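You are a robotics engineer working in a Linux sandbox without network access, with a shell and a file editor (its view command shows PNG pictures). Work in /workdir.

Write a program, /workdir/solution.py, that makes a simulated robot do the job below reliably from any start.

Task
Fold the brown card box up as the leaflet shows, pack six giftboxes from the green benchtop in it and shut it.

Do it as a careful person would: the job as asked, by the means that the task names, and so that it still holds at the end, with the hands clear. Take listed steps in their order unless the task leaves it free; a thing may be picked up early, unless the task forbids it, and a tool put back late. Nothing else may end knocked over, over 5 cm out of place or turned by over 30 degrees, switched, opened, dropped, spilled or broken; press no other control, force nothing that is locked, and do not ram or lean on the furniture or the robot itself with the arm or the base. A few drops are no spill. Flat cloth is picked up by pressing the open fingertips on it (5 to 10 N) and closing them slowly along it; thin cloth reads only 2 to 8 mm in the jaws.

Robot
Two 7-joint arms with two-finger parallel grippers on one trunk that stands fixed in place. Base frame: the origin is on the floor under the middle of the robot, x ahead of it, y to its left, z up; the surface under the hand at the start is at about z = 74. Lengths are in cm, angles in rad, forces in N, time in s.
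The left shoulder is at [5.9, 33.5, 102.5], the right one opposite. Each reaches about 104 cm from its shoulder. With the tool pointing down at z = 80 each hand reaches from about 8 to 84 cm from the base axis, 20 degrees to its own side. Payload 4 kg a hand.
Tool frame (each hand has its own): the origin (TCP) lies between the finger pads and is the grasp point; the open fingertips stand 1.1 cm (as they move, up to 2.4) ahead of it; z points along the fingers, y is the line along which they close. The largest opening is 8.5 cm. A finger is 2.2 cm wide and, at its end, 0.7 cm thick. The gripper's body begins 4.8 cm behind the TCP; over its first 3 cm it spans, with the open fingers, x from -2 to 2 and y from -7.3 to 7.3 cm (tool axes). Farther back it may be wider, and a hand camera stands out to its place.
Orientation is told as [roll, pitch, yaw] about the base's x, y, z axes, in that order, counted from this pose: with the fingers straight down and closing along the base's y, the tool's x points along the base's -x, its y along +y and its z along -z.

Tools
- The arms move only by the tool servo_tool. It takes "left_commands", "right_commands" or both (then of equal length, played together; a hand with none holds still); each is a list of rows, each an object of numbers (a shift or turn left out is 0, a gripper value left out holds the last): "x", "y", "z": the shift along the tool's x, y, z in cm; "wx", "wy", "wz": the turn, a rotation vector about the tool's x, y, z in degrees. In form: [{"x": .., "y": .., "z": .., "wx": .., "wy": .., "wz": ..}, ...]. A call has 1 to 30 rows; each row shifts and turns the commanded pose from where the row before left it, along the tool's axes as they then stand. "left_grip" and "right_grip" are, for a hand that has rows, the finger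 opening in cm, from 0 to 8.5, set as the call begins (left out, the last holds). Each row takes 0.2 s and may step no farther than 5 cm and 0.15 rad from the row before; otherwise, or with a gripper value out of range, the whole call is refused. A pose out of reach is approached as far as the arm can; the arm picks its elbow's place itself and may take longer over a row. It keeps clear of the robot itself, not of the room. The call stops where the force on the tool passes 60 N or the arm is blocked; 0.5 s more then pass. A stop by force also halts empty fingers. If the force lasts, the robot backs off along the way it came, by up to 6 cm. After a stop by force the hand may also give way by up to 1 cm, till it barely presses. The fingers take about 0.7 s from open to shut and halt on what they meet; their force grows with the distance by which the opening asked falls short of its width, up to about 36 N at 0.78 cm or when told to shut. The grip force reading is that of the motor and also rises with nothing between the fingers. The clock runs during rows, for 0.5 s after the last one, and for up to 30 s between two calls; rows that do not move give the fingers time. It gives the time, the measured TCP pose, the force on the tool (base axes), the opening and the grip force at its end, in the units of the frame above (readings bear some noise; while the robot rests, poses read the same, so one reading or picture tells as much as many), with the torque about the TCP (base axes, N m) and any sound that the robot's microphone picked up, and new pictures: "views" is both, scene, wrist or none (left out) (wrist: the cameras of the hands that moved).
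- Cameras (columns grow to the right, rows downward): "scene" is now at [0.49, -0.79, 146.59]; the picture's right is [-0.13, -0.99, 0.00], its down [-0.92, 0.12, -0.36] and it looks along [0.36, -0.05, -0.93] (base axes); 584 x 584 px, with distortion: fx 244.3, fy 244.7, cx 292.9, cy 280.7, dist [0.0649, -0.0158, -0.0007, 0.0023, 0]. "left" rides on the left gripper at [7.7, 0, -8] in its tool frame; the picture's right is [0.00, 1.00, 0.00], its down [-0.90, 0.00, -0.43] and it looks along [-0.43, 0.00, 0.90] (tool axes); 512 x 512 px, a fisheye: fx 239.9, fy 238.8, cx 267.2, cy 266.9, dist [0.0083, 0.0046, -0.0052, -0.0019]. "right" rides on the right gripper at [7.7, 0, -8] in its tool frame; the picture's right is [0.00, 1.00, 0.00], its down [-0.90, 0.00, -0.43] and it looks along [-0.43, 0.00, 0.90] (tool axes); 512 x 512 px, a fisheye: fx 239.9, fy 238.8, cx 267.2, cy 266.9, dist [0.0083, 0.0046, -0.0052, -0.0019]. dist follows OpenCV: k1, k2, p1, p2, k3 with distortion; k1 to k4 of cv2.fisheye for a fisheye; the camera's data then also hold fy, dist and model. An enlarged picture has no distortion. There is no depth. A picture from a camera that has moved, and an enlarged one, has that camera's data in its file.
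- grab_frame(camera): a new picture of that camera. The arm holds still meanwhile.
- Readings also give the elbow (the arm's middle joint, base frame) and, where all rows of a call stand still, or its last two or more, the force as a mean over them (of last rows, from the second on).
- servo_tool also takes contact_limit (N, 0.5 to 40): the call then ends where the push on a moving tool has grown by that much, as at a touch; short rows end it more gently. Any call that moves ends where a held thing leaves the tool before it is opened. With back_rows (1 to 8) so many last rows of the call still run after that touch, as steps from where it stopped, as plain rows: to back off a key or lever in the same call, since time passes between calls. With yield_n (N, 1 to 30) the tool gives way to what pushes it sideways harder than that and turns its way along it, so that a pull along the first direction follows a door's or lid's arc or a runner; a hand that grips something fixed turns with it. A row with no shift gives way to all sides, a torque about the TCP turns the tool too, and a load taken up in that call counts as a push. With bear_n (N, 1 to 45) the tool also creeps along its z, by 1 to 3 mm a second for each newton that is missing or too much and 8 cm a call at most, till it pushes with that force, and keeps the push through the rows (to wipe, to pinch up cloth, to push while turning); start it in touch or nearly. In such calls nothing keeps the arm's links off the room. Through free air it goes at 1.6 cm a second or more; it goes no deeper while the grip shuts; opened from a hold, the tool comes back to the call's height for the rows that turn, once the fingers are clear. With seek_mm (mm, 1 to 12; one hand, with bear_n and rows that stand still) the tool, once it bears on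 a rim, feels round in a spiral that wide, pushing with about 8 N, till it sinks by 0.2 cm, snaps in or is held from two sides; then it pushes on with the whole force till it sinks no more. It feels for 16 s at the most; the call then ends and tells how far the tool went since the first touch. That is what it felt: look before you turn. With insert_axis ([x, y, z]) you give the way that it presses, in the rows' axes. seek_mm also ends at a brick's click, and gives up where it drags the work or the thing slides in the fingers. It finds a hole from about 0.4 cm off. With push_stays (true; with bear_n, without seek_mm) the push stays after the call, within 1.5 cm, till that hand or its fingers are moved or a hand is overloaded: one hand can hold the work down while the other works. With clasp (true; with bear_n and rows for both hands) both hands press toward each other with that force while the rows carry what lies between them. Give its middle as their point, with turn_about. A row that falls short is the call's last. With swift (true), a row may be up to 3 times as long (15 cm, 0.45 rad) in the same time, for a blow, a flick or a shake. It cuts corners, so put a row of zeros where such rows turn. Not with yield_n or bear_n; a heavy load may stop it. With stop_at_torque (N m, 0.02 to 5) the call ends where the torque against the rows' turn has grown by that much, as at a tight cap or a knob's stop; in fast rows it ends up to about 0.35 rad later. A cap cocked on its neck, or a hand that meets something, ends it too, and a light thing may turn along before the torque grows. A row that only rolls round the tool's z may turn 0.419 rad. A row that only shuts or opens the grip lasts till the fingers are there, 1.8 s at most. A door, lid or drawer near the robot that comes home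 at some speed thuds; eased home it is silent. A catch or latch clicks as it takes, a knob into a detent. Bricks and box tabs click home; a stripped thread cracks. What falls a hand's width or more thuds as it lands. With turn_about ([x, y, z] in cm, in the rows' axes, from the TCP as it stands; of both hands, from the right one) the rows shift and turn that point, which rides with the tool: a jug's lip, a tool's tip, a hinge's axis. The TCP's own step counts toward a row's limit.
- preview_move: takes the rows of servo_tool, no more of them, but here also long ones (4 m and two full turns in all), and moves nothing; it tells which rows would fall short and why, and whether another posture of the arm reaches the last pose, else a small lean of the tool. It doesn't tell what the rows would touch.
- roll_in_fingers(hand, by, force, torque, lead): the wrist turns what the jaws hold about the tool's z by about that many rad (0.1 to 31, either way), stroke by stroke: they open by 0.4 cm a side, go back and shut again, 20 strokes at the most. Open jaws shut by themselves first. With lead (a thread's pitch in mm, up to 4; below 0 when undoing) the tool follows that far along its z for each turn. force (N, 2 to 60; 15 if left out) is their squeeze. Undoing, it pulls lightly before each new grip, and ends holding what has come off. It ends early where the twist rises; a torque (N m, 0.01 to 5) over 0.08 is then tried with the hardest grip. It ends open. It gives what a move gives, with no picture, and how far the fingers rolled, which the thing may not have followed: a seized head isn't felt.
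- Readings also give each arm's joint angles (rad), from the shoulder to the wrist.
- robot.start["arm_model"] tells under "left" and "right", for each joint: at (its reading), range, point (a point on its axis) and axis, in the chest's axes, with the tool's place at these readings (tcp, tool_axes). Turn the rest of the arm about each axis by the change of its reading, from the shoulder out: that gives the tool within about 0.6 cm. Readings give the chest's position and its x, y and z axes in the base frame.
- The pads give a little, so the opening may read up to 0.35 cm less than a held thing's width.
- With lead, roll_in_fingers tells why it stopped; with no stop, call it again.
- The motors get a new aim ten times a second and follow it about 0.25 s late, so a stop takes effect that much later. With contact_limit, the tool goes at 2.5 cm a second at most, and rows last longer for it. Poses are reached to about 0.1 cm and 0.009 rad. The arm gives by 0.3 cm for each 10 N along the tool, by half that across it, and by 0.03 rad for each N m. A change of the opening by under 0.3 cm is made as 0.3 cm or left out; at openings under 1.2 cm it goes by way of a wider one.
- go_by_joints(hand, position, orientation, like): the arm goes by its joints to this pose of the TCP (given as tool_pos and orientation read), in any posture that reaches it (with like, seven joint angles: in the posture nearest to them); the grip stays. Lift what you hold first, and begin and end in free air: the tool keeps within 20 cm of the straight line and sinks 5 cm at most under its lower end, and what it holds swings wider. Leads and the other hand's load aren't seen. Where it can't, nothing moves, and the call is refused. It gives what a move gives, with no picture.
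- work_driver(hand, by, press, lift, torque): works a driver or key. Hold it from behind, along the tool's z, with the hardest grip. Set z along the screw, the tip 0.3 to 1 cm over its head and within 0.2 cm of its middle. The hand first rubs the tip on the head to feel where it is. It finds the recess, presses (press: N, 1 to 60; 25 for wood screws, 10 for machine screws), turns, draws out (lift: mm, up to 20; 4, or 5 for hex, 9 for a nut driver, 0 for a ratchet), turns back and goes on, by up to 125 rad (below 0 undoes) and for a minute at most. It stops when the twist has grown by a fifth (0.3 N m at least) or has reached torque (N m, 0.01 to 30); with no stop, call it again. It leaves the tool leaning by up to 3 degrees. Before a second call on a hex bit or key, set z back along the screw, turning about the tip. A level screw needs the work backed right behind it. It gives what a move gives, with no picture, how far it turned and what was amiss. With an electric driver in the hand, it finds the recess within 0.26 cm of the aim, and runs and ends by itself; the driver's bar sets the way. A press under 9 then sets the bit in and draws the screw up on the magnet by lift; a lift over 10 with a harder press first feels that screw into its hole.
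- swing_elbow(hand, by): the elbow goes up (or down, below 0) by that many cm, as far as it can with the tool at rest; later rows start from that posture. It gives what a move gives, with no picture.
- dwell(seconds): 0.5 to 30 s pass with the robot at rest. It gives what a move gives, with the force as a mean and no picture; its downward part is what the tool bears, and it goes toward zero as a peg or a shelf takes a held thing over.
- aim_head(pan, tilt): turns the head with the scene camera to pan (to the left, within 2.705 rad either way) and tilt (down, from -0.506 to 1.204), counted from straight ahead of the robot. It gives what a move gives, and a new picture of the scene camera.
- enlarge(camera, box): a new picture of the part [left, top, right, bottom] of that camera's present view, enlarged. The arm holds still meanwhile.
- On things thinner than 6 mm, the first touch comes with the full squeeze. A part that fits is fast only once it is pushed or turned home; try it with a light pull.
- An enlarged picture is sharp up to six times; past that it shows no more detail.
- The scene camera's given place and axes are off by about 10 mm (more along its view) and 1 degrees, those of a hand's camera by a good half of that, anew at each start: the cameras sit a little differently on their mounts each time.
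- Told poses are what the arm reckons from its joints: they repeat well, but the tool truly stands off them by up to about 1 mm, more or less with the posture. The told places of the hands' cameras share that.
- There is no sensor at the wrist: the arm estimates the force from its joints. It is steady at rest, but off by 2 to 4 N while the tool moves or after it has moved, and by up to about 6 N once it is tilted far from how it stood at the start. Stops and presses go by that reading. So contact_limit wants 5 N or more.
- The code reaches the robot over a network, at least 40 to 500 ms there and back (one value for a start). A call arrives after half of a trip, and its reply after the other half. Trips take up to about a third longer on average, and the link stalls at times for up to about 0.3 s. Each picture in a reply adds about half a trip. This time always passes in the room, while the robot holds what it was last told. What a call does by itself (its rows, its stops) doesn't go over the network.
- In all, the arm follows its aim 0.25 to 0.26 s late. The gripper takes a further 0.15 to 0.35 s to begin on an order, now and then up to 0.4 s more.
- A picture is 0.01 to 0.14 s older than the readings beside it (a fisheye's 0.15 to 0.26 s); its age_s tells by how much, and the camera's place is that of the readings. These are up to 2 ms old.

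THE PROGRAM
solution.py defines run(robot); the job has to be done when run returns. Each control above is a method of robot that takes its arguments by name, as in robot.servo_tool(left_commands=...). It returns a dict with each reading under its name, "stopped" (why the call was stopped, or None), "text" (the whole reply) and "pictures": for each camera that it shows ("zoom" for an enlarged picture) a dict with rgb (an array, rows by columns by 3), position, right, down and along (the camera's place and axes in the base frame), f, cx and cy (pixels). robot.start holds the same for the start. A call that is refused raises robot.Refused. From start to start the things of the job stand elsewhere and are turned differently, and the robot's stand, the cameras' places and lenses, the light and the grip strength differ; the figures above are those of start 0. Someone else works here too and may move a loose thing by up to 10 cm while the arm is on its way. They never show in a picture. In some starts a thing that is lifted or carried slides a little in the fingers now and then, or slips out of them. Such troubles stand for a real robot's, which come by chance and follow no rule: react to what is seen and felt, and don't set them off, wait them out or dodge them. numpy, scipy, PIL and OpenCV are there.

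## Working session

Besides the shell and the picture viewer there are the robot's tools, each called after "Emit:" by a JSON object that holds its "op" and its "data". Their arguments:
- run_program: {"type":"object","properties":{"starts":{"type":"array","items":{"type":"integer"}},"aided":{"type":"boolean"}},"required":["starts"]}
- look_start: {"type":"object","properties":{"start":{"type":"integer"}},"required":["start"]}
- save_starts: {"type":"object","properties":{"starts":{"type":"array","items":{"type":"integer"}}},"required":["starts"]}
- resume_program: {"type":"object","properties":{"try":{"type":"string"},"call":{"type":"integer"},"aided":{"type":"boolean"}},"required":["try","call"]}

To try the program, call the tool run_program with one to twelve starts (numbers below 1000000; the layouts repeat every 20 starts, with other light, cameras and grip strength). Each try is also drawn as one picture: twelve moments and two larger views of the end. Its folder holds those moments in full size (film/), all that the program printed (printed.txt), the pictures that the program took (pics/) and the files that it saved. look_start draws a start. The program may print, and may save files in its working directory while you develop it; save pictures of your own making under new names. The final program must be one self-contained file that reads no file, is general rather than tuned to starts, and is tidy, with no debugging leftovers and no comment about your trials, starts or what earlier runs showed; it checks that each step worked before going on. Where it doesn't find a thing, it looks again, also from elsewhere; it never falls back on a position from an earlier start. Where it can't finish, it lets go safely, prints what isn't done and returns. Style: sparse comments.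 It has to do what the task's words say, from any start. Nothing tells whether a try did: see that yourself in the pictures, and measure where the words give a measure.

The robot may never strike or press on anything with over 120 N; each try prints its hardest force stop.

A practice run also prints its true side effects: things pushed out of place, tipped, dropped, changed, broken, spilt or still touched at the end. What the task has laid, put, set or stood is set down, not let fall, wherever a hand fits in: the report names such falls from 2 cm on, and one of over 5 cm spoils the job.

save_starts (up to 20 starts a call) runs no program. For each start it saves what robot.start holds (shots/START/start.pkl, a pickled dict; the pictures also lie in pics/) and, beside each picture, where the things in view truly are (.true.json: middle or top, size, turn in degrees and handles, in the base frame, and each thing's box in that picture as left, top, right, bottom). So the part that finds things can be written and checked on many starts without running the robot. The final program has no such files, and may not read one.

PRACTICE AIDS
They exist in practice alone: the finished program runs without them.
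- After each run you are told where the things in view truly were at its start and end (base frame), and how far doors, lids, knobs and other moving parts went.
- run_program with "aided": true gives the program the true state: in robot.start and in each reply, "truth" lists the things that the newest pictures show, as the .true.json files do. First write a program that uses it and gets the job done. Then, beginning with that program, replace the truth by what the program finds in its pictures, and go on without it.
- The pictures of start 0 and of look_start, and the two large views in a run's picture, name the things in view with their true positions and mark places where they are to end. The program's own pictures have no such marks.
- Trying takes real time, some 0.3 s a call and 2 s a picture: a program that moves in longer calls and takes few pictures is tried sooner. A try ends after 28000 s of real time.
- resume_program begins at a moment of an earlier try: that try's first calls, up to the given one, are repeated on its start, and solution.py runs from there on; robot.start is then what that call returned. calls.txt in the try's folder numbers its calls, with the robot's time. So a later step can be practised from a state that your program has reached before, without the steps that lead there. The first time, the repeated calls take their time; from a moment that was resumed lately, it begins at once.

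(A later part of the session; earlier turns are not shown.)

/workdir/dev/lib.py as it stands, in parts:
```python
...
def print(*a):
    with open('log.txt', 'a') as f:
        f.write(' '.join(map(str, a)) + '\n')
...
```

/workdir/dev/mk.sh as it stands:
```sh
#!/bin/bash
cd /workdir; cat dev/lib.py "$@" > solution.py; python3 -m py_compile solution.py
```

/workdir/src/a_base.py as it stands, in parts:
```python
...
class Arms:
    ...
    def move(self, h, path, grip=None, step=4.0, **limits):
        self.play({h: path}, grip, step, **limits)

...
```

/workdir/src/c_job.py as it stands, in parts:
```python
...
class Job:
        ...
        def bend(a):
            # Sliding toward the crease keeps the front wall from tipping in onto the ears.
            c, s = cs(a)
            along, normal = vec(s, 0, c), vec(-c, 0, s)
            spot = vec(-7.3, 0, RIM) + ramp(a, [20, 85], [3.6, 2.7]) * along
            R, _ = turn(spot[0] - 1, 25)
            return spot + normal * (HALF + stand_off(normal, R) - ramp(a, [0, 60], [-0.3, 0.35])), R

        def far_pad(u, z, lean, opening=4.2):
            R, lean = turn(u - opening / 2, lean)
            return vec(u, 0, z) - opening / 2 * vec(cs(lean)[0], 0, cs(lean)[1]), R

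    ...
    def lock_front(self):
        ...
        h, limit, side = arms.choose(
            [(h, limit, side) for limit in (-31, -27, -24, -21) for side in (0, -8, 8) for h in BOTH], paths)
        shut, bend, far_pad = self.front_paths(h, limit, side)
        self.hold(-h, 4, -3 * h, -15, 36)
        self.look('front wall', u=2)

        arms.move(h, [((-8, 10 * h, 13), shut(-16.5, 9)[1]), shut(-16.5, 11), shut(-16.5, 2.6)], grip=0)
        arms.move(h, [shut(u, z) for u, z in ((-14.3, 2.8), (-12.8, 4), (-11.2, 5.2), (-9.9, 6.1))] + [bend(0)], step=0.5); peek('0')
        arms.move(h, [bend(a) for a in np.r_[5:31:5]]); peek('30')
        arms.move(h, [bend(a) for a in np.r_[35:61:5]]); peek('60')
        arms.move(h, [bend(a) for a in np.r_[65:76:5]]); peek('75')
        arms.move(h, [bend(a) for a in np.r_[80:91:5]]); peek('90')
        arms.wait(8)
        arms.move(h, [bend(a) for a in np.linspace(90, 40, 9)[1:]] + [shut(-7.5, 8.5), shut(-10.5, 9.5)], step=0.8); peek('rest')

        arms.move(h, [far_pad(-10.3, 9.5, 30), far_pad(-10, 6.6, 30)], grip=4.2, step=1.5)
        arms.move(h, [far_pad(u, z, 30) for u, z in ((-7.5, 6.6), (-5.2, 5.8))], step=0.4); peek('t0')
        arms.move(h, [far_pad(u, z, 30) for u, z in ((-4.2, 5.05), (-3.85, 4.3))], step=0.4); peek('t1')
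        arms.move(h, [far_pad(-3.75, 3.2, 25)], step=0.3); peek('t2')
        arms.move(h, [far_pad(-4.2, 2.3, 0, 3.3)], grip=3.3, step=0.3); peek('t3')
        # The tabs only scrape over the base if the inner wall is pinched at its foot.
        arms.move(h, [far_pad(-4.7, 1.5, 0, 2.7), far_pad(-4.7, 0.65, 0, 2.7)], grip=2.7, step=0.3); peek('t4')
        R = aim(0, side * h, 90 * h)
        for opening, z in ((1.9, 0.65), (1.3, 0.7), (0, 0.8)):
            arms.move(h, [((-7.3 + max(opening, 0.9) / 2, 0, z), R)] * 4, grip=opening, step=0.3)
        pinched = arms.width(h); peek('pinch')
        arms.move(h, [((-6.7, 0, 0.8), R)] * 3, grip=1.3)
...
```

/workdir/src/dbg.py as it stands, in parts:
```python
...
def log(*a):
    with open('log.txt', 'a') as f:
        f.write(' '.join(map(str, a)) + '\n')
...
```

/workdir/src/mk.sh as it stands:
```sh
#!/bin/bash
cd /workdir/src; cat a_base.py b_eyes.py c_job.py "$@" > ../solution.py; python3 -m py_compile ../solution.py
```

```bash
cd /workdir; d=$(ls -d runs/* | tail -1); echo $d; cut -c1-200 $d/log.txt; grep -E "lock_front" $d/moves.txt | cut -c1-150 | sed -n '3,14p'
```

```text
runs/040_start0
-- step 6 at call 88
   lock_front (1.0 -27.0 0.0) room 4.8
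[95] look   S:83/84 EF:?/88 EB:89/89 F:37/?/? 
   peek 0 S:?/84 EF:88/88 EB:?/89 F:79/5/4 
   peek 30 S:?/83 EF:98/98 EB:?/89 F:91/12/10 
   peek 60 S:?/83 EF:104/106 EB:?/89 F:92/46/12 
   peek 75 S:?/83 EF:99/98 EB:?/89 F:90/64/12 
   peek 90 S:?/86 EF:96/96 EB:?/89 F:87/79/12 
   peek rest S:?/84 EF:?/89 EB:89/89 F:51/48/1 
   peek t0 S:?/84 EF:88/89 EB:?/89 F:81/62/3 
   peek t1 S:?/86 EF:100/100 EB:?/89 F:91/76/9 
   peek t2 S:?/88 EF:100/100 EB:?/89 F:91/79/22 
   peek t3 S:?/91 EF:94/94 EB:?/89 F:91/98/23 
   peek t4 S:?/91 EF:92/92 EB:?/89 F:91/98/51 
   peek pinch S:?/88 EF:90/90 EB:?/89 F:90/71/109 
   [140] lock_front: heard: click, click
[145] look moved (-0.2 -0.4) 0  S:89/89 EF:90/90 EB:89/89 
-- step 7 at call 145
   raise_back (35.0 -8.0 3.0) room 4.4
[155] look  tilt 43 S:90/90 EF:90/90 EB:88/88 
-- step 8 at call 155
[162] look  tilt 43 S:90/? EF:90/? EB:88/88 B:43/0/0 
[173] look  tilt 43 S:90/? EB:88/88 B:43/0/0 W:94/0 
-- step 9 at call 173
[181] look  tilt 43 S:90/90 EB:88/88 B:43/0/0 W:94/? 
[192] look  tilt 43 S:?/90 EB:88/88 B:43/0/0 W:94/93 
-- step 10 at call 192
[196] look  tilt 43 S:90/90 EF:90/90 EB:88/88 W:94/93 
[204] look moved (-0.3 0.2) 0  S:90/90 EB:88/88 W:94/93 
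-- step 11 at call 204
[214] look moved (-1.2 0.3) 0  S:90/90 EB:88/88 B:?/-0/49 W:94/93 
-- step 12 at call 214
[217] look   S:90/90 EB:88/88 B:?/-0/49 W:94/93 
[233] look   S:90/90 EF:90/? EB:88/88 W:94/93 
[249] look   S:90/90 EB:88/88 B:?/-0/49 W:94/93 
   plan_grasp (1.0 -24.0 -12.0) room 8.0
[265] look   S:90/90 EB:88/88 B:?/-0/49 W:94/93 
   plan_grasp (-1.0 -5.0 -12.0) room 8.8
[281] look   S:90/90 EB:88/88 B:?/-0/49 W:94/93 
[297] look   S:90/90 EB:88/88 B:?/-0/49 W:94/93 
-- step 13 at call 310
[313] look   S:90/90 EB:88/88 B:?/-0/49 W:94/93 
[339] look   S:90/90 EF:90/? EB:89/89 B:?/94/? W:93/92 
[100] lock_front:428 l (-6.15 0.05 7.39) d(0.2 -0.1 -0.1) F(-2 -0 2) w0.00 
[103] lock_front:429 l (-4.61 0.01 5.72) d(0.0 -0.0 -0.3) F(1 1 7) w0.00 
[106] lock_front:430 l (-4.36 -0.01 5.02) d(-0.2 0.0 -0.3) F(3 -0 9) w0.00 
[109] lock_front:431 l (-4.51 0.01 4.54) d(-0.1 -0.0 -0.4) F(4 -0 10) w0.00 
[113] lock_front:433 l (-10.59 0.04 9.51) d(0.1 -0.0 -0.0) F(3 -0 -0) w0.00 
[116] lock_front:435 l (-11.97 0.09 5.61) d(0.1 -0.1 0.0) F(2 -1 1) w4.20 
[117] lock_front:436 l (-7.11 0.07 4.76) d(0.1 -0.1 -0.0) F(0 -1 1) w4.20 
[120] lock_front:437 l (-5.80 0.04 3.43) d(0.1 -0.0 -0.2) F(-2 -1 6) w4.20 
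[123] lock_front:438 l (-5.65 0.05 2.85) d(-0.0 -0.1 -0.5) F(-1 0 12) w4.32 
[126] lock_front:439 l (-5.74 0.05 2.56) d(-0.1 -0.0 -0.3) F(0 2 5) w3.32 
[129] lock_front:441 l (-5.89 0.06 0.85) d(-0.2 -0.1 -0.2) F(3 -0 4) w2.76 
[132] lock_front:444 l (-6.06 0.07 0.74) d(-0.3 -0.1 -0.1) F(5 -1 3) w2.32 
```

View /workdir/runs/040_start0/film.png

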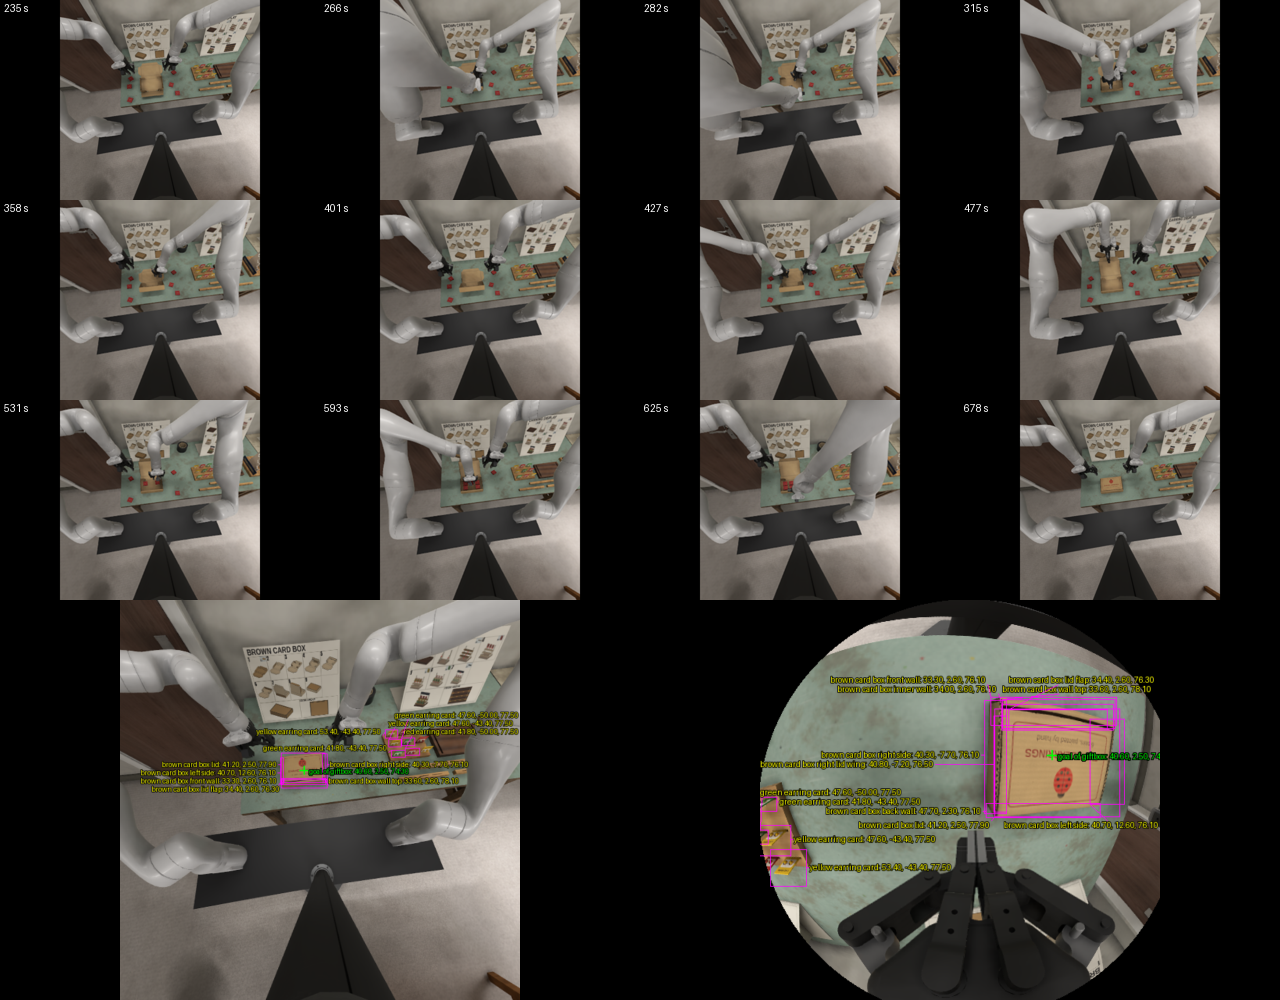

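```bash
cd /workdir; grep pack_one runs/040_start0/moves.txt | cut -c1-120 | head -8; python3 - <<'EOF'
import pickle,glob
for f in sorted(glob.glob('/workdir/runs/040_start0/v3*.pkl'))[-3:-1]:
    d=pickle.load(open(f,'rb')); print(f, d['box']['x'], d['box']['y'], [(g['centre'],g['yaw'],g.get('tilt')) for g in d['gifts']])
EOF
```

```text
[220] pack_one:548 l (1.27 21.30 4.99) d(0.1 -0.1 0.0) F(-0 -1 1) w5.28 
[222] pack_one:550 l (1.33 21.29 2.33) d(0.0 -0.1 -0.0) F(0 1 0) w5.28 
[223] pack_one:551 l (1.37 21.33 0.42) d(-0.0 -0.1 -0.1) F(-0 -0 -0) w5.28 
[224] pack_one:552 l (1.39 21.33 0.38) d(-0.1 -0.1 -0.0) F(1 -0 -0) w4.16 
[225] pack_one:554 l (1.36 21.33 5.11) d(-0.0 -0.1 -0.1) F(1 -0 -1) w4.16 
[226] pack_one:555 l (2.51 5.76 4.99) d(0.1 -0.1 0.0) F(0 0 -0) w4.16 
[228] pack_one:557 l (2.58 5.78 0.63) d(0.0 -0.1 0.0) F(0 -0 1) w4.16 
[229] pack_one:558 l (2.61 5.82 6.96) d(-0.0 -0.1 0.0) F(0 1 -1) w4.80 
/workdir/runs/040_start0/v307.pkl 40.7 2.5 [([43.3, 8.5, 75.1], -91.0, 0), ([43.1, -3.4, 75.1], -91.0, 0), ([38.6, 8.4, 75.1], -91.0, 0), ([38.2, -3.3, 75.1], -91.0, 0), ([43.2, 2.6, 75.1], -91.0, 0), ([38.4, 2.5, 79.4], -90.0, 0)]
/workdir/runs/040_start0/v313.pkl 40.7 2.5 [([43.3, 8.5, 75.1], -91.0, 0), ([43.1, -3.4, 75.1], -91.0, 0), ([38.6, 8.4, 75.1], -91.0, 0), ([38.2, -3.4, 75.1], -92.0, 0), ([43.2, 2.6, 75.1], -91.0, 0), ([38.4, 2.4, 75.1], -91.0, 0), ([43.3, 8.5, 75.1], -91.0, 0), ([43.1, -3.4, 75.1], -91.0, 0), ([38.6, 8.4, 75.1], -91.0, 0), ([38.2, -3.4, 75.1], -92.0, 0), ([43.2, 2.6, 75.1], -91.0, 0), ([38.4, 2.4, 75.1], -91.0, 0)]
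```

```bash
cd /workdir; python3 - <<'EOF'
import re
p='/workdir/src/c_job.py'; s=open(p).read()
s=re.sub(r"; peek\('[^']*'\)","",s)
s=s.replace("""        arms.move(h, [bend(a) for a in np.r_[5:31:5]])
        arms.move(h, [bend(a) for a in np.r_[35:61:5]])
        arms.move(h, [bend(a) for a in np.r_[65:76:5]])
        arms.move(h, [bend(a) for a in np.r_[80:91:5]])
""","""        arms.move(h, [bend(a) for a in range(3, 91, 3)])
""")
s=s.replace("""((-7.5, 6.6), (-5.2, 5.8))], step=0.4)
        arms.move(h, [far_pad(u, z, 30) for u, z in ((-4.2, 5.05), (-3.85, 4.3))], step=0.4)
""","""((-7.5, 6.6), (-5.2, 5.8), (-4.2, 5.05), (-3.85, 4.3))], step=0.4)
""")
open(p,'w').write(s)
EOF
src/mk.sh dbg.py; cat > dev/logs.sh <<'EOF'
#!/bin/bash
# compact logs of the newest run batch
cd /workdir; n=${1:-$(ls -d runs/* | tail -1 | cut -c6-8)}
for d in runs/${n}_*; do echo "== $d"; grep -v "look   \|^-- step" $d/log.txt | cut -c1-${2:-170} | tail -${3:-14}; grep "look" $d/log.txt | tail -1; done
EOF
chmod +x dev/logs.sh
```

```text
(no output)
```

Emit:
{"op": "run_program", "data": {"starts": [1,3,13,17], "aided": true}}

```text
start 1: the program ran to its end; ended at 533 s after 203 calls; force stops 0; side effects: gift is still touched; picture: runs/041_start1/film.png
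truly, at the start (base frame, cm): brown card box middle [38.3, -2.6, 74.1], turned -74.0 degrees; giftbox middle [48.8, 20.1, 74.8], turned -81.0 degrees; brown card box inside top [38.5, -2.6, 74.3], turned -74.0 degrees; giftbox middle [42.3, -32.3, 74.8], turned -53.0 degrees; giftbox middle [49.8, -19.8, 74.8], turned -105.0 degrees; giftbox middle [24.5, -25.0, 74.8], turned -63.0 degrees; giftbox middle [30.3, 20.3, 74.8], turned -69.0 degrees; giftbox middle [37.0, 19.7, 74.8], turned -82.0 degrees; brown card box left lid wing middle [52.5, 13.1, 74.1], turned to 0.0 degrees (shut 90.0, open 0.0); brown card box left back ear middle [43.7, 11.5, 74.1], turned to 0.0 degrees (shut 90.0, open 0.0); brown card box lid middle [55.4, 2.3, 74.1], turned to 0.0 degrees (shut 90.0, open 0.0); brown card box lid flap middle [63.2, 4.6, 74.1], turned to 0.0 degrees (shut 90.0, open 0.0); brown card box back wall middle [47.1, -0.1, 74.1], turned to -0.0 degrees (shut 90.0, open 0.0); brown card box left side middle [35.0, 9.0, 74.1], turned to 0.0 degrees (shut 90.0, open 0.0); brown card box right back ear middle [50.4, -11.7, 74.1], turned to 0.0 degrees (shut 90.0, open 0.0); brown card box right side middle [41.7, -14.3, 74.1], turned to 0.0 degrees (shut 90.0, open 0.0)
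truly, at the end (base frame, cm): brown card box middle [37.1, -3.0, 74.1], turned -74.0 degrees; giftbox middle [38.1, 3.3, 75.1], turned -74.0 degrees; brown card box inside top [37.3, -3.0, 74.3], turned -74.0 degrees; giftbox middle [42.3, -32.3, 74.8], turned -53.0 degrees; giftbox middle [49.8, -19.8, 74.8], turned -105.0 degrees; giftbox middle [24.5, -25.0, 74.8], turned -63.0 degrees; giftbox middle [30.3, 20.3, 74.8], turned -69.0 degrees; giftbox middle [48.8, 20.1, 74.8], turned -81.0 degrees; brown card box left back ear middle [41.6, 6.5, 76.1], turned to 88.3 degrees (shut 90.0, open 0.0); brown card box left side middle [34.3, 6.7, 76.1], turned to 90.0 degrees (shut 90.0, open 0.0); brown card box back wall middle [45.5, -0.6, 75.4], turned to 37.9 degrees (shut 90.0, open 0.0); brown card box inner wall middle [30.9, -4.8, 76.1], turned to 85.1 degrees (shut 90.0, open 0.0); brown card box wall top middle [30.5, -4.9, 78.0], turned to 93.9 degrees (shut 90.0, open 0.0); brown card box front wall middle [30.2, -5.0, 76.1], turned to 89.3 degrees (shut 90.0, open 0.0); brown card box left lid wing middle [48.7, 10.3, 82.0], turned to 95.3 degrees (shut 90.0, open 0.0); brown card box right back ear middle [45.9, -8.7, 76.1], turned to 88.5 degrees (shut 90.0, open 0.0)
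truly, parts that move: brown card box left lid wing turns from 90 (shut) to 0 (open) degrees: 0 at the start, 0 to 160 on the way, 95.3 at the end; brown card box left back ear turns from 90 (shut) to 0 (open) degrees: 0 at the start, -45.6 to 152.3 on the way, 88.3 at the end; brown card box lid turns from 90 (shut) to 0 (open) degrees: 0 at the start, -0.1 to 1.1 on the way, 0.3 at the end; brown card box lid flap turns from 90 (shut) to 0 (open) degrees: 0 at the start, 0 to 59.1 on the way, 45.1 at the end; brown card box back wall turns from 90 (shut) to 0 (open) degrees: -0 at the start, -0.5 to 45.8 on the way, 37.9 at the end; brown card box left side turns from 90 (shut) to 0 (open) degrees: 0 at the start, 0 to 150.6 on the way, 90 at the end; brown card box right back ear turns from 90 (shut) to 0 (open) degrees: 0 at the start, -41 to 153.3 on the way, 88.5 at the end; brown card box right side turns from 90 (shut) to 0 (open) degrees: 0 at the start, 0 to 149.4 on the way, 90 at the end

start 3: the program ran to its end; ended at 516 s after 235 calls; force stops 0; side effects: gift is still touched; order box inner is still touched; picture: runs/041_start3/film.png
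truly, at the start (base frame, cm): brown card box middle [51.9, -7.4, 74.1], turned -101.0 degrees; giftbox middle [49.1, 14.9, 74.8], turned -68.0 degrees; brown card box inside top [52.1, -7.4, 74.3], turned -101.0 degrees; giftbox middle [68.2, 7.6, 74.8], turned -95.0 degrees; giftbox middle [38.8, 15.4, 74.8], turned -97.0 degrees; giftbox middle [61.5, -26.5, 74.8], turned -87.0 degrees; giftbox middle [46.7, -25.7, 74.8], turned -110.0 degrees; giftbox middle [57.7, -32.7, 74.8], turned -94.0 degrees; brown card box left side middle [54.1, 4.5, 74.1], turned to 0.0 degrees (shut 90.0, open 0.0); brown card box left front ear middle [45.0, 6.2, 74.1], turned to 0.0 degrees (shut 90.0, open 0.0); brown card box left back ear middle [63.0, 2.9, 74.1], turned to 0.0 degrees (shut 90.0, open 0.0); brown card box front wall middle [42.9, -5.7, 74.1], turned to -0.0 degrees (shut 90.0, open 0.0); brown card box wall top middle [40.7, -5.3, 74.1], turned to -0.0 degrees (shut 90.0, open 0.0); brown card box back wall middle [60.9, -9.0, 74.1], turned to -0.0 degrees (shut 90.0, open 0.0); brown card box left lid wing middle [71.6, 0.3, 74.1], turned to 0.0 degrees (shut 90.0, open 0.0); brown card box inner wall middle [38.5, -4.9, 74.1], turned to 0.0 degrees (shut 90.0, open 0.0)
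truly, at the end (base frame, cm): brown card box middle [54.4, -13.9, 74.1], turned -93.0 degrees; giftbox middle [57.0, -8.0, 75.1], turned -93.0 degrees; brown card box inside top [54.6, -13.9, 74.3], turned -93.0 degrees; giftbox middle [56.2, -19.7, 75.1], turned -94.0 degrees; giftbox middle [49.8, -1.2, 78.9], turned -101.0 degrees; giftbox middle [61.6, -26.7, 74.8], turned -89.0 degrees; giftbox middle [57.7, -32.7, 74.8], turned -94.0 degrees; giftbox middle [68.2, 7.6, 74.8], turned -95.0 degrees; brown card box left front ear middle [48.0, -5.6, 76.2], turned to 89.0 degrees (shut 90.0, open 0.0); brown card box left side middle [55.0, -3.6, 76.1], turned to 86.7 degrees (shut 90.0, open 0.0); brown card box inner wall middle [47.1, -13.4, 78.2], turned to 42.7 degrees (shut 90.0, open 0.0); brown card box wall top middle [45.0, -13.3, 77.5], turned to 72.5 degrees (shut 90.0, open 0.0); brown card box front wall middle [46.0, -13.4, 75.7], turned to 51.3 degrees (shut 90.0, open 0.0); brown card box left back ear middle [61.8, -6.3, 76.2], turned to 86.6 degrees (shut 90.0, open 0.0); brown card box right side middle [53.8, -24.1, 76.1], turned to 88.3 degrees (shut 90.0, open 0.0); brown card box right back ear middle [60.8, -22.2, 76.1], turned to 88.3 degrees (shut 90.0, open 0.0)
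truly, parts that move: brown card box left side turns from 90 (shut) to 0 (open) degrees: 0 at the start, 0 to 147 on the way, 86.7 at the end; brown card box left front ear turns from 90 (shut) to 0 (open) degrees: 0 at the start, -30.8 to 154.6 on the way, 89 at the end; brown card box left back ear turns from 90 (shut) to 0 (open) degrees: 0 at the start, -30.7 to 150.2 on the way, 86.6 at the end; brown card box front wall turns from 90 (shut) to 0 (open) degrees: -0 at the start, -0 to 90.7 on the way, 51.3 at the end; brown card box wall top turns from 90 (shut) to 0 (open) degrees: -0 at the start, -0 to 98.4 on the way, 72.5 at the end; brown card box back wall turns from 90 (shut) to 0 (open) degrees: -0 at the start, -0.6 to 39.6 on the way, 34.8 at the end; brown card box left lid wing turns from 90 (shut) to 0 (open) degrees: 0 at the start, 0 to 156.7 on the way, 93.1 at the end; brown card box inner wall turns from 90 (shut) to 0 (open) degrees: 0 at the start, 0 to 65.3 on the way, 42.7 at the end

start 13: the program ran to its end; ended at 474 s after 201 calls; force stops 0; side effects: gift is still touched; picture: runs/041_start13/film.png
truly, at the start (base frame, cm): brown card box middle [37.5, 0.0, 74.1], turned -84.0 degrees; giftbox middle [57.5, -19.9, 74.8], turned -57.0 degrees; brown card box inside top [37.6, 0.0, 74.3], turned -84.0 degrees; giftbox middle [38.2, -20.3, 74.8], turned -106.0 degrees; giftbox middle [38.2, 26.0, 74.8], turned -91.0 degrees; giftbox middle [28.1, -23.2, 74.8], turned -69.0 degrees; giftbox middle [47.7, 24.6, 74.8], turned -79.0 degrees; giftbox middle [30.2, 24.2, 74.8], turned -126.0 degrees; brown card box left lid wing middle [54.1, 13.1, 74.1], turned to 0.0 degrees (shut 90.0, open 0.0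); brown card box left back ear middle [45.1, 13.0, 74.1], turned to 0.0 degrees (shut 90.0, open 0.0); brown card box left side middle [36.1, 12.0, 74.1], turned to 0.0 degrees (shut 90.0, open 0.0); brown card box lid middle [55.1, 2.0, 74.1], turned to 0.0 degrees (shut 90.0, open 0.0); brown card box back wall middle [46.5, 1.0, 74.1], turned to -0.0 degrees (shut 90.0, open 0.0); brown card box lid flap middle [63.2, 2.9, 74.1], turned to 0.0 degrees (shut 90.0, open 0.0); brown card box right back ear middle [47.8, -11.0, 74.1], turned to 0.0 degrees (shut 90.0, open 0.0); brown card box right side middle [38.8, -12.1, 74.1], turned to 0.0 degrees (shut 90.0, open 0.0)
truly, at the end (base frame, cm): brown card box middle [36.4, -0.1, 74.1], turned -83.0 degrees; giftbox middle [38.2, 6.0, 75.1], turned -83.0 degrees; brown card box inside top [36.5, -0.1, 74.3], turned -83.0 degrees; giftbox middle [38.2, -20.3, 74.8], turned -106.0 degrees; giftbox middle [28.1, -23.2, 74.8], turned -69.0 degrees; giftbox middle [47.7, 24.6, 74.8], turned -79.0 degrees; giftbox middle [30.2, 24.2, 74.8], turned -126.0 degrees; giftbox middle [57.5, -19.9, 74.8], turned -57.0 degrees; brown card box left back ear middle [42.3, 8.6, 76.1], turned to 87.9 degrees (shut 90.0, open 0.0); brown card box left side middle [35.2, 10.0, 76.1], turned to 90.0 degrees (shut 90.0, open 0.0); brown card box back wall middle [45.0, 0.9, 75.4], turned to 38.1 degrees (shut 90.0, open 0.0); brown card box inner wall middle [29.9, -0.8, 76.1], turned to 86.6 degrees (shut 90.0, open 0.0); brown card box wall top middle [29.6, -0.9, 78.0], turned to 92.3 degrees (shut 90.0, open 0.0); brown card box front wall middle [29.2, -0.9, 76.1], turned to 89.2 degrees (shut 90.0, open 0.0); brown card box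 left lid wing middle [49.9, 11.2, 82.0], turned to 92.8 degrees (shut 90.0, open 0.0); brown card box right back ear middle [44.1, -7.2, 76.1], turned to 87.8 degrees (shut 90.0, open 0.0)
truly, parts that move: brown card box left lid wing turns from 90 (shut) to 0 (open) degrees: 0 at the start, 0 to 156.1 on the way, 92.8 at the end; brown card box left back ear turns from 90 (shut) to 0 (open) degrees: 0 at the start, -44.3 to 153.3 on the way, 87.9 at the end; brown card box left side turns from 90 (shut) to 0 (open) degrees: 0 at the start, 0 to 150.3 on the way, 90 at the end; brown card box lid turns from 90 (shut) to 0 (open) degrees: 0 at the start, -0.1 to 1.2 on the way, 0.1 at the end; brown card box back wall turns from 90 (shut) to 0 (open) degrees: -0 at the start, -0.5 to 43.5 on the way, 38.1 at the end; brown card box lid flap turns from 90 (shut) to 0 (open) degrees: 0 at the start, 0 to 60 on the way, 49.6 at the end; brown card box right back ear turns from 90 (shut) to 0 (open) degrees: 0 at the start, -41.8 to 152.1 on the way, 87.8 at the end; brown card box right side turns from 90 (shut) to 0 (open) degrees: 0 at the start, 0 to 149.6 on the way, 89.9 at the end

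start 17: the program ran to its end; ended at 557 s after 265 calls; force stops 0; side effects: gift is still touched; gift is still touched; picture: runs/041_start17/film.png
truly, at the start (base frame, cm): brown card box middle [38.5, 0.0, 74.1], turned -100.0 degrees; giftbox middle [25.5, -17.4, 74.8], turned -93.0 degrees; brown card box inside top [38.7, 0.0, 74.3], turned -100.0 degrees; giftbox middle [33.0, 20.2, 74.8], turned -71.0 degrees; giftbox middle [36.3, -23.7, 74.8], turned -76.0 degrees; giftbox middle [53.0, -20.1, 74.8], turned -112.0 degrees; giftbox middle [58.6, 15.6, 74.8], turned -103.0 degrees; giftbox middle [24.3, 18.4, 74.8], turned -115.0 degrees; brown card box left back ear middle [49.5, 10.4, 74.1], turned to 0.0 degrees (shut 90.0, open 0.0); brown card box left side middle [40.6, 12.0, 74.1], turned to 0.0 degrees (shut 90.0, open 0.0); brown card box left lid wing middle [58.1, 7.9, 74.1], turned to 0.0 degrees (shut 90.0, open 0.0); brown card box right back ear middle [45.3, -13.4, 74.1], turned to 0.0 degrees (shut 90.0, open 0.0); brown card box right lid wing middle [54.3, -14.0, 74.1], turned to 0.0 degrees (shut 90.0, open 0.0); yellow earring card middle [48.5, -43.4, 77.5], turned -90.0 degrees; brown card box left front ear middle [31.5, 13.5, 74.1], turned to 0.0 degrees (shut 90.0, open 0.0); yellow earring card middle [42.7, -43.4, 77.5], turned -90.0 degrees
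truly, at the end (base frame, cm): brown card box middle [37.2, 2.5, 74.1], turned -89.0 degrees; giftbox middle [39.8, 8.1, 75.1], turned -90.0 degrees; brown card box inside top [37.4, 2.5, 74.3], turned -89.0 degrees; giftbox middle [39.9, -3.5, 75.1], turned -89.0 degrees; giftbox middle [34.9, 8.1, 75.1], turned -89.0 degrees; giftbox middle [35.1, -3.6, 75.1], turned -89.0 degrees; giftbox middle [40.0, -0.4, 76.7], turned -100.0 degrees; giftbox middle [58.6, 15.6, 74.8], turned -103.0 degrees; brown card box right back ear middle [44.3, -5.2, 76.1], turned to 88.4 degrees (shut 90.0, open 0.0); brown card box back wall middle [45.9, 2.7, 75.4], turned to 38.6 degrees (shut 90.0, open 0.0); brown card box right side middle [37.4, -7.6, 76.1], turned to 89.9 degrees (shut 90.0, open 0.0); brown card box inner wall middle [30.7, 2.3, 76.1], turned to 85.1 degrees (shut 90.0, open 0.0); brown card box wall top middle [30.3, 2.3, 78.0], turned to 93.8 degrees (shut 90.0, open 0.0); brown card box front wall middle [30.0, 2.3, 76.1], turned to 89.3 degrees (shut 90.0, open 0.0); brown card box left back ear middle [43.9, 10.6, 76.1], turned to 88.3 degrees (shut 90.0, open 0.0); brown card box left lid wing middle [51.7, 12.5, 82.0], turned to 94.9 degrees (shut 90.0, open 0.0)
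truly, parts that move: brown card box left back ear turns from 90 (shut) to 0 (open) degrees: 0 at the start, -46.7 to 152.5 on the way, 88.3 at the end; brown card box left side turns from 90 (shut) to 0 (open) degrees: 0 at the start, 0 to 150.9 on the way, 90.1 at the end; brown card box left lid wing turns from 90 (shut) to 0 (open) degrees: 0 at the start, 0 to 159.7 on the way, 94.9 at the end; brown card box right back ear turns from 90 (shut) to 0 (open) degrees: 0 at the start, -36.4 to 152.7 on the way, 88.4 at the end; brown card box right lid wing turns from 90 (shut) to 0 (open) degrees: 0 at the start, 0 to 156.6 on the way, 93.1 at the end; brown card box left front ear turns from 90 (shut) to 0 (open) degrees: 0 at the start, -46.8 to 154.5 on the way, 89.5 at the end; brown card box right side turns from 90 (shut) to 0 (open) degrees: 0 at the start, 0 to 148.3 on the way, 89.9 at the end; brown card box back wall turns from 90 (shut) to 0 (open) degrees: -0 at the start, -0.5 to 42.9 on the way, 38.6 at the end
```

```bash
cd /workdir; dev/logs.sh
```

```text
== runs/041_start1
   lift_front (40.0 12.0) room 6.2
   [114] lock_front: heard: click, click
   raise_back (25.0 -16.0 3.0) room 4.2
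[129] look moved (0.3 -0.0) 0 tilt 43 S:91/90 EF:90/90 EB:88/88 
   raise_panel (20.5 0.0) room 5.3
[136] look  tilt 43 S:91/? EF:90/? EB:?/88 B:43/0/0 
[147] look  tilt 43 S:91/? EF:90/? EB:?/88 B:43/0/0 W:95/0 
[155] look  tilt 43 S:?/90 EB:88/88 B:43/0/0 W:95/0 
[166] look  tilt 43 S:?/90 EB:88/88 B:43/0/0 W:95/93 
[170] look  tilt 43 S:91/90 EF:90/90 EB:88/88 W:95/93 
   lower_tray (16.1 -1.0) room 7.7
[188] look moved (-1.0 0.1) 0  S:90/90 EB:88/88 B:?/0/45 W:95/93 
   [202] pack_one: stopped in row 8 (left hand): the force on the tool changed by as much as was asked; the commanded pose now lies on the row's line, as far along as the
CRASH ['pack:564', 'pack_one:553', 'move:162', 'd_play:718', 'play:149', 'check:159'] Blocked("stopped in row 8 (left hand): the force on the tool changed by as much as w
[191] look   S:90/90 EB:88/88 B:?/0/45 W:95/93 
== runs/041_start13
   lock_front (1.0 -24.0 -8.0) room 4.4
   [112] lock_front: heard: click, click
[117] look moved (-0.3 -0.2) 0  S:89/89 EF:90/90 EB:89/88 
   raise_back (25.0 -12.0 1.0) room 4.4
[127] look  tilt 43 S:90/90 EF:90/90 EB:88/88 
[134] look  tilt 44 S:90/? EB:88/88 B:44/0/0 
[145] look  tilt 44 S:90/? EB:88/88 B:44/0/0 W:93/0 
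[153] look  tilt 43 S:90/90 EB:88/88 B:43/0/0 W:93/? 
[164] look  tilt 43 S:?/89 EB:88/88 B:43/0/0 W:93/94 
[168] look  tilt 43 S:90/89 EF:90/90 EB:88/88 W:93/94 
   lower_tray (12.5 -1.0) room 3.9
[186] look moved (-0.9 0.2) 0  S:90/90 EB:88/88 B:?/0/50 W:93/94 
   [200] pack_one: stopped in row 8 (left hand): the force on the tool changed by as much as was asked; the commanded pose now lies on the row's line, as far along as the
CRASH ['pack:564', 'pack_one:553', 'move:162', 'd_play:718', 'play:149', 'check:159'] Blocked("stopped in row 8 (left hand): the force on the tool changed by as much as w
[189] look   S:90/90 EB:88/88 B:?/0/50 W:93/94 
== runs/041_start17
   [112] lock_front: heard: click, click
   raise_back (25.0 -16.0 1.0) room 5.0
[127] look moved (0.4 -0.1) 0 tilt 43 S:90/90 EF:90/90 EB:88/88 
[134] look  tilt 43 S:90/? EB:88/88 B:43/0/0 
[145] look  tilt 43 S:90/? EB:88/88 B:43/0/0 W:95/0 
[153] look  tilt 43 S:?/90 EB:88/88 B:43/0/0 W:95/0 
[164] look  tilt 43 S:?/90 EB:88/88 B:43/0/0 W:95/93 
[168] look  tilt 43 S:90/90 EF:90/90 EB:88/88 W:95/93 
[176] look moved (-0.3 -0.0) 0  S:90/90 EB:88/88 W:95/93 
[186] look moved (-0.7 -0.0) 0  S:90/90 EB:88/88 B:?/0/49 W:95/93 
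   plan_grasp (1.0 -15.0 -12.0) room 6.7
   plan_grasp (-1.0 11.0 -12.0) room 8.8
   [264] pack_one: stopped in row 8 (right hand): the force on the tool changed by as much as was asked; the commanded pose now lies on the row's line, as far along as th
CRASH ['pack:564', 'pack_one:553', 'move:162', 'd_play:718', 'play:149', 'check:159'] Blocked("stopped in row 8 (right hand): the force on the tool changed by as much as 
[253] look   S:90/90 EB:88/88 B:?/0/49 W:95/93 
== runs/041_start3
   lift_front (20.0 8.0) room 4.2
[119] look moved (-0.3 -0.1) 0  S:87/89 EF:89/88 EB:87/89 
   raise_back (45.0 -19.0 1.0) room 4.4
[129] look moved (0.6 -0.1) 0 tilt 40 S:87/89 EF:89/88 EB:87/88 
[136] look  tilt 40 S:87/? EB:87/88 B:40/0/0 
[147] look  tilt 40 S:87/? EB:87/88 B:40/0/0 W:93/0 
[155] look  tilt 40 S:?/89 EF:?/88 EB:87/? B:40/0/0 W:93/0 
[166] look  tilt 39 S:?/89 EF:?/88 EB:87/? B:40/0/0 W:93/94 
[170] look  tilt 39 S:87/89 EF:89/88 EB:87/88 W:93/94 
   lower_tray (19.1 -1.0) room 5.1
   fold_flap (-1.0 18.0) room 4.5
[188] look moved (-0.9 0.2) 0  S:87/89 EB:87/88 B:?/-0/49 W:93/94 
   [234] pack_one: stopped in row 4 (left hand): the force on the tool changed by as much as was asked; the commanded pose now lies on the row's line, as far along as the
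CRASH ['pack:564', 'pack_one:553', 'move:162', 'd_play:718', 'play:149', 'check:159'] Blocked("stopped in row 4 (left hand): the force on the tool changed by as much as w
[223] look   S:87/89 EF:?/88 EB:87/88 W:93/94 
```

```bash
cd /workdir; python3 - <<'EOF'
import pickle,glob
for run,lo in (('041_start17',236),('041_start3',205)):
  for f in sorted(glob.glob(f'/workdir/runs/{run}/v*.pkl')):
    if int(f[-7:-4])<lo: continue
    d=pickle.load(open(f,'rb')); s=d['seen']; print(f[-8:], d['tag'], [round(s.get(k,0),1) for k in ('x','y','yaw')], list(d['pics']))
EOF
tail -12 runs/041_start17/moves.txt | cut -c1-130; grep lock_front runs/041_start3/moves.txt | cut -c1-120 | sed -n '3,20p'; grep lock_front runs/041_start1/moves.txt | cut -c1-120 | sed -n '3,13p'
```

```text
v237.pkl () [np.float64(37.5), np.float64(0.1), -10.0] [1, -1]
v239.pkl gifts [np.float64(37.5), np.float64(0.1), -10.0] [1, -1]
v241.pkl gifts [np.float64(37.5), np.float64(0.1), -10.0] [-1]
v247.pkl gifts [np.float64(37.5), np.float64(0.1), -10.0] [-1]
v253.pkl () [np.float64(37.5), np.float64(0.1), -10.0] [1, -1]
v255.pkl gifts [np.float64(37.5), np.float64(0.1), -10.0] [1, -1]
v257.pkl gifts [np.float64(37.5), np.float64(0.1), -10.0] [-1]
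v263.pkl gifts [np.float64(37.2), np.float64(2.5), 1.0] [-1]
v207.pkl () [np.float64(50.8), np.float64(-7.3), -11.0] [1, -1]
v209.pkl gifts [np.float64(50.8), np.float64(-7.3), -11.0] [1, -1]
v211.pkl gifts [np.float64(50.8), np.float64(-7.3), -11.0] [-1]
v217.pkl gifts [np.float64(50.8), np.float64(-7.3), -11.0] [-1]
v223.pkl () [np.float64(50.8), np.float64(-7.3), -11.0] [1, -1]
v225.pkl gifts [np.float64(50.8), np.float64(-7.3), -11.0] [1, -1]
v227.pkl gifts [np.float64(50.8), np.float64(-7.3), -11.0] [1]
v233.pkl gifts [np.float64(54.4), np.float64(-13.9), -3.0] [1]
[246] pack_one:551 r (-2.25 -5.77 5.06) d(-0.0 0.1 0.2) F(0 -1 -2) w4.15 
[248] pack_one:553 r (-2.20 -5.87 0.80) d(-0.1 0.2 0.1) F(-1 1 3) w4.15 
[249] pack_one:554 r (-2.25 -5.87 6.91) d(-0.0 0.2 0.1) F(-0 2 -2) w4.79 
[250] park:234 r (6.13 -15.05 16.95) d(-0.1 0.0 0.1) F(-2 -0 -1) w4.79 
[251] park:234 l (6.13 15.08 17.03) d(-0.1 -0.1 -0.0) F(-1 -1 -4) w4.79 | r (6.14 -15.06 16.93) d(-0.1 0.1 0.1) F(-2 1 -1) w4.79 
[256] pack_one:544 r (18.90 -17.30 4.99) d(-0.1 0.1 0.0) F(-0 1 -1) w5.30 
[258] pack_one:546 r (18.93 -17.23 2.28) d(-0.2 0.0 0.0) F(-2 -0 -0) w5.30 
[259] pack_one:547 r (18.90 -17.30 0.32) d(-0.1 0.1 0.0) F(-1 1 -0) w5.30 
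[260] pack_one:548 r (18.89 -17.29 0.29) d(-0.1 0.1 0.1) F(-0 1 -1) w4.15 
[261] pack_one:550 r (18.90 -17.20 5.07) d(-0.1 -0.0 -0.0) F(-0 0 -1) w4.15 
[262] pack_one:551 r (2.64 -0.15 4.85) d(-0.0 0.1 0.2) F(-1 -1 -1) w4.15 
[264] pack_one:553 r (2.72 -0.10 1.73) d(0.0 0.0 0.0) F(-2 -1 1) w4.15 
[98] lock_front:428 l (-4.18 0.01 4.44) d(-0.4 -0.0 -0.3) F(-1 -1 7) w0.00 
[100] lock_front:430 l (-10.40 0.09 9.40) d(-0.1 -0.1 0.1) F(0 -3 0) w0.00 
[101] lock_front:432 l (-11.69 0.10 5.35) d(-0.1 -0.1 0.2) F(0 -2 2) w4.20 
[102] lock_front:433 l (-5.58 0.04 3.30) d(-0.1 -0.0 -0.1) F(-3 -1 5) w4.24 
[103] lock_front:434 l (-5.47 -0.01 2.43) d(-0.2 0.0 -0.1) F(-3 -1 6) w4.28 
[105] lock_front:435 l (-5.54 -0.02 2.56) d(-0.3 0.0 -0.3) F(0 0 6) w3.31 
[107] lock_front:437 l (-5.92 -0.09 1.14) d(-0.1 0.1 -0.5) F(1 -1 6) w2.56 
[108] lock_front:440 l (-6.12 -0.09 0.97) d(-0.2 0.1 -0.3) F(3 -2 4) w2.23 
[109] lock_front:440 l (-6.15 -0.07 0.98) d(-0.5 0.1 -0.3) F(7 -2 3) w2.16 
[110] lock_front:440 l (-6.20 -0.06 1.01) d(-0.7 0.1 -0.2) F(10 -3 0) w2.11 
[111] lock_front:442 l (-6.23 -0.06 0.96) d(-0.5 0.1 -0.2) F(7 -3 1) w2.11 
[112] lock_front:443 l (-6.85 -0.04 7.04) d(0.0 0.0 -0.0) F(-1 -2 -2) w2.52 
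[113] lock_front:446 l (-6.53 -0.03 4.76) d(0.0 0.0 0.0) F(-0 -2 2) w0.00 
[114] lock_front:447 l (-6.29 -0.02 4.15) d(-0.2 0.0 -1.3) F(-3 3 23) w0.00 
[115] lock_front:448 l (-6.55 -0.05 8.06) d(0.1 0.0 -0.1) F(-0 -2 -1) w0.00 
[98] lock_front:428 l (-4.32 -0.04 4.33) d(-0.3 0.0 -0.2) F(3 2 10) w0.00 
[100] lock_front:430 l (-10.41 0.03 9.49) d(-0.1 -0.0 0.0) F(3 2 0) w0.00 
[101] lock_front:432 l (-11.67 0.11 5.50) d(-0.1 -0.1 0.0) F(1 -1 3) w4.24 
[102] lock_front:433 l (-5.58 0.05 3.33) d(-0.1 -0.1 -0.1) F(-2 2 6) w4.24 
[103] lock_front:434 l (-5.51 0.02 2.46) d(-0.1 -0.0 -0.2) F(-1 4 6) w4.28 
[104] lock_front:435 l (-5.58 0.03 2.59) d(-0.3 -0.0 -0.3) F(-1 4 5) w3.28 
[107] lock_front:437 l (-6.05 -0.10 0.79) d(0.0 0.1 -0.1) F(5 1 5) w2.76 
[108] lock_front:440 l (-6.16 -0.10 0.72) d(-0.2 0.1 -0.1) F(7 0 3) w2.31 
[109] lock_front:440 l (-6.39 -0.08 0.76) d(-0.3 0.1 -0.1) F(7 -2 2) w1.79 
[110] lock_front:440 l (-6.81 -0.07 0.81) d(-0.0 0.1 -0.0) F(5 0 3) w0.92 
[111] lock_front:442 l (-6.81 0.01 0.74) d(0.1 -0.0 0.1) F(1 2 -0) w1.33 
```

```bash
cd /workdir; for k in 1 3 13 17; do grep look runs/041_start$k/log.txt | sed -n '4p;5p;7p;9p' | cut -c1-80 | tr '\n' '|'; echo; done; grep -h "fold_ear" runs/041_start1/moves.txt | cut -c1-100 | head -6; grep -h fold_flap runs/041_start1/moves.txt | cut -c1-100
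```

```text
[46] look   S:89/88 EF:-23/? EB:-23/-20 |[56] look   S:89/? EF:-23/90 EB:-23/89 |[74] look   S:?/83 EF:89/90 EB:89/89 |[88] look   S:89/89 EF:89/89 EB:89/89 |
[46] look   S:87/88 EF:-14/? EB:-14/-20 |[56] look   S:87/83 EF:-14/? EB:-14/89 |[74] look   S:?/83 EF:90/88 EB:87/89 |[88] look   S:87/89 EF:89/87 EB:87/89 |
[46] look   S:89/88 EF:-22/? EB:-22/-20 |[56] look   S:89/84 EF:-22/? EB:-22/88 |[74] look   S:?/84 EF:90/89 EB:89/88 |[88] look   S:89/89 EF:89/88 EB:89/88 |
[46] look   S:89/88 EF:-23/? EB:-23/-17 |[56] look   S:89/83 EF:-23/? EB:-23/89 |[74] look   S:?/83 EF:90/90 EB:89/89 |[88] look   S:90/88 EF:89/89 EB:89/89 |
[47] fold_ear:335 r (9.17 -13.08 0.68) d(-0.0 0.1 -0.0) F(-1 1 0) w0.00 
[48] fold_ear:336 r (4.41 -7.57 0.66) d(0.0 0.1 -0.0) F(1 3 -0) w0.00 
[50] fold_ear:338 r (9.72 -8.07 6.59) d(-0.0 0.1 -0.1) F(-0 2 -1) w0.00 
[51] fold_ear:335 r (-9.21 -13.09 0.67) d(0.0 0.1 -0.0) F(-0 1 0) w0.00 
[52] fold_ear:336 r (-4.44 -7.58 0.68) d(0.0 0.1 -0.0) F(0 3 -1) w0.00 
[54] fold_ear:338 r (-9.72 -8.15 6.49) d(0.0 0.1 0.0) F(1 2 -1) w0.00 
[179] fold_flap:508 r (8.02 -21.90 16.93) d(-0.0 -0.1 0.1) F(1 0 -0) w3.00 
[180] fold_flap:510 l (19.63 0.05 11.54) d(0.1 -0.0 0.2) F(1 2 3) w6.01 
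[181] fold_flap:512 l (19.61 -0.01 11.78) d(0.1 0.0 0.2) F(2 2 0) w3.00 
[182] fold_flap:512 l (19.58 -0.02 12.13) d(0.1 0.0 0.1) F(1 0 -1) w1.64 
[183] fold_flap:512 l (19.67 0.04 12.36) d(0.1 -0.0 0.1) F(2 1 2) w0.85 
[184] fold_flap:513 l (19.52 -0.03 12.35) d(0.1 0.0 0.1) F(1 2 2) w0.29 
[185] fold_flap:514 l (18.79 0.04 17.70) d(0.1 -0.0 0.1) F(2 2 -0) w3.00 
```

```bash
cd /workdir
cat > dev/vs.py <<'EOF'
import sys, pickle, glob, numpy as np, cv2
run = sys.argv[1]; size = int(sys.argv[2]); cols = int(sys.argv[3]); ims = []
for a in sys.argv[4:]:
    n = int(a.rstrip('lr')); d = pickle.load(open(f'/workdir/runs/{run}/v{n:03d}.pkl', 'rb'))
    for h, p in d['pics'].items():
        if a[-1] == 'l' and h == -1 or a[-1] == 'r' and h == 1: continue
        im = cv2.resize(p['rgb'][..., ::-1], (size, size), interpolation=cv2.INTER_AREA)
        cv2.putText(im, f"{n}{'l' if h == 1 else 'r'}", (3, 16), 0, 0.6, (0, 255, 255), 1); ims.append(im)
while len(ims) % cols: ims.append(ims[0] * 0)
cv2.imwrite('/workdir/pics/sheet.png', np.vstack([np.hstack(ims[i:i + cols]) for i in range(0, len(ims), cols)]))
EOF
ls runs/041_start1/v*.pkl | xargs -n1 basename | tr '\n' ' '; python3 dev/vs.py 041_start1 400 4 3 6 9 27 46 74 88
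```

```text
v003.pkl v006.pkl v009.pkl v016.pkl v027.pkl v035.pkl v046.pkl v056.pkl v064.pkl v074.pkl v078.pkl v088.pkl v095.pkl v119.pkl v129.pkl v136.pkl v147.pkl v155.pkl v166.pkl v170.pkl v178.pkl v188.pkl v191.pkl v193.pkl v195.pkl v201.pkl 
```

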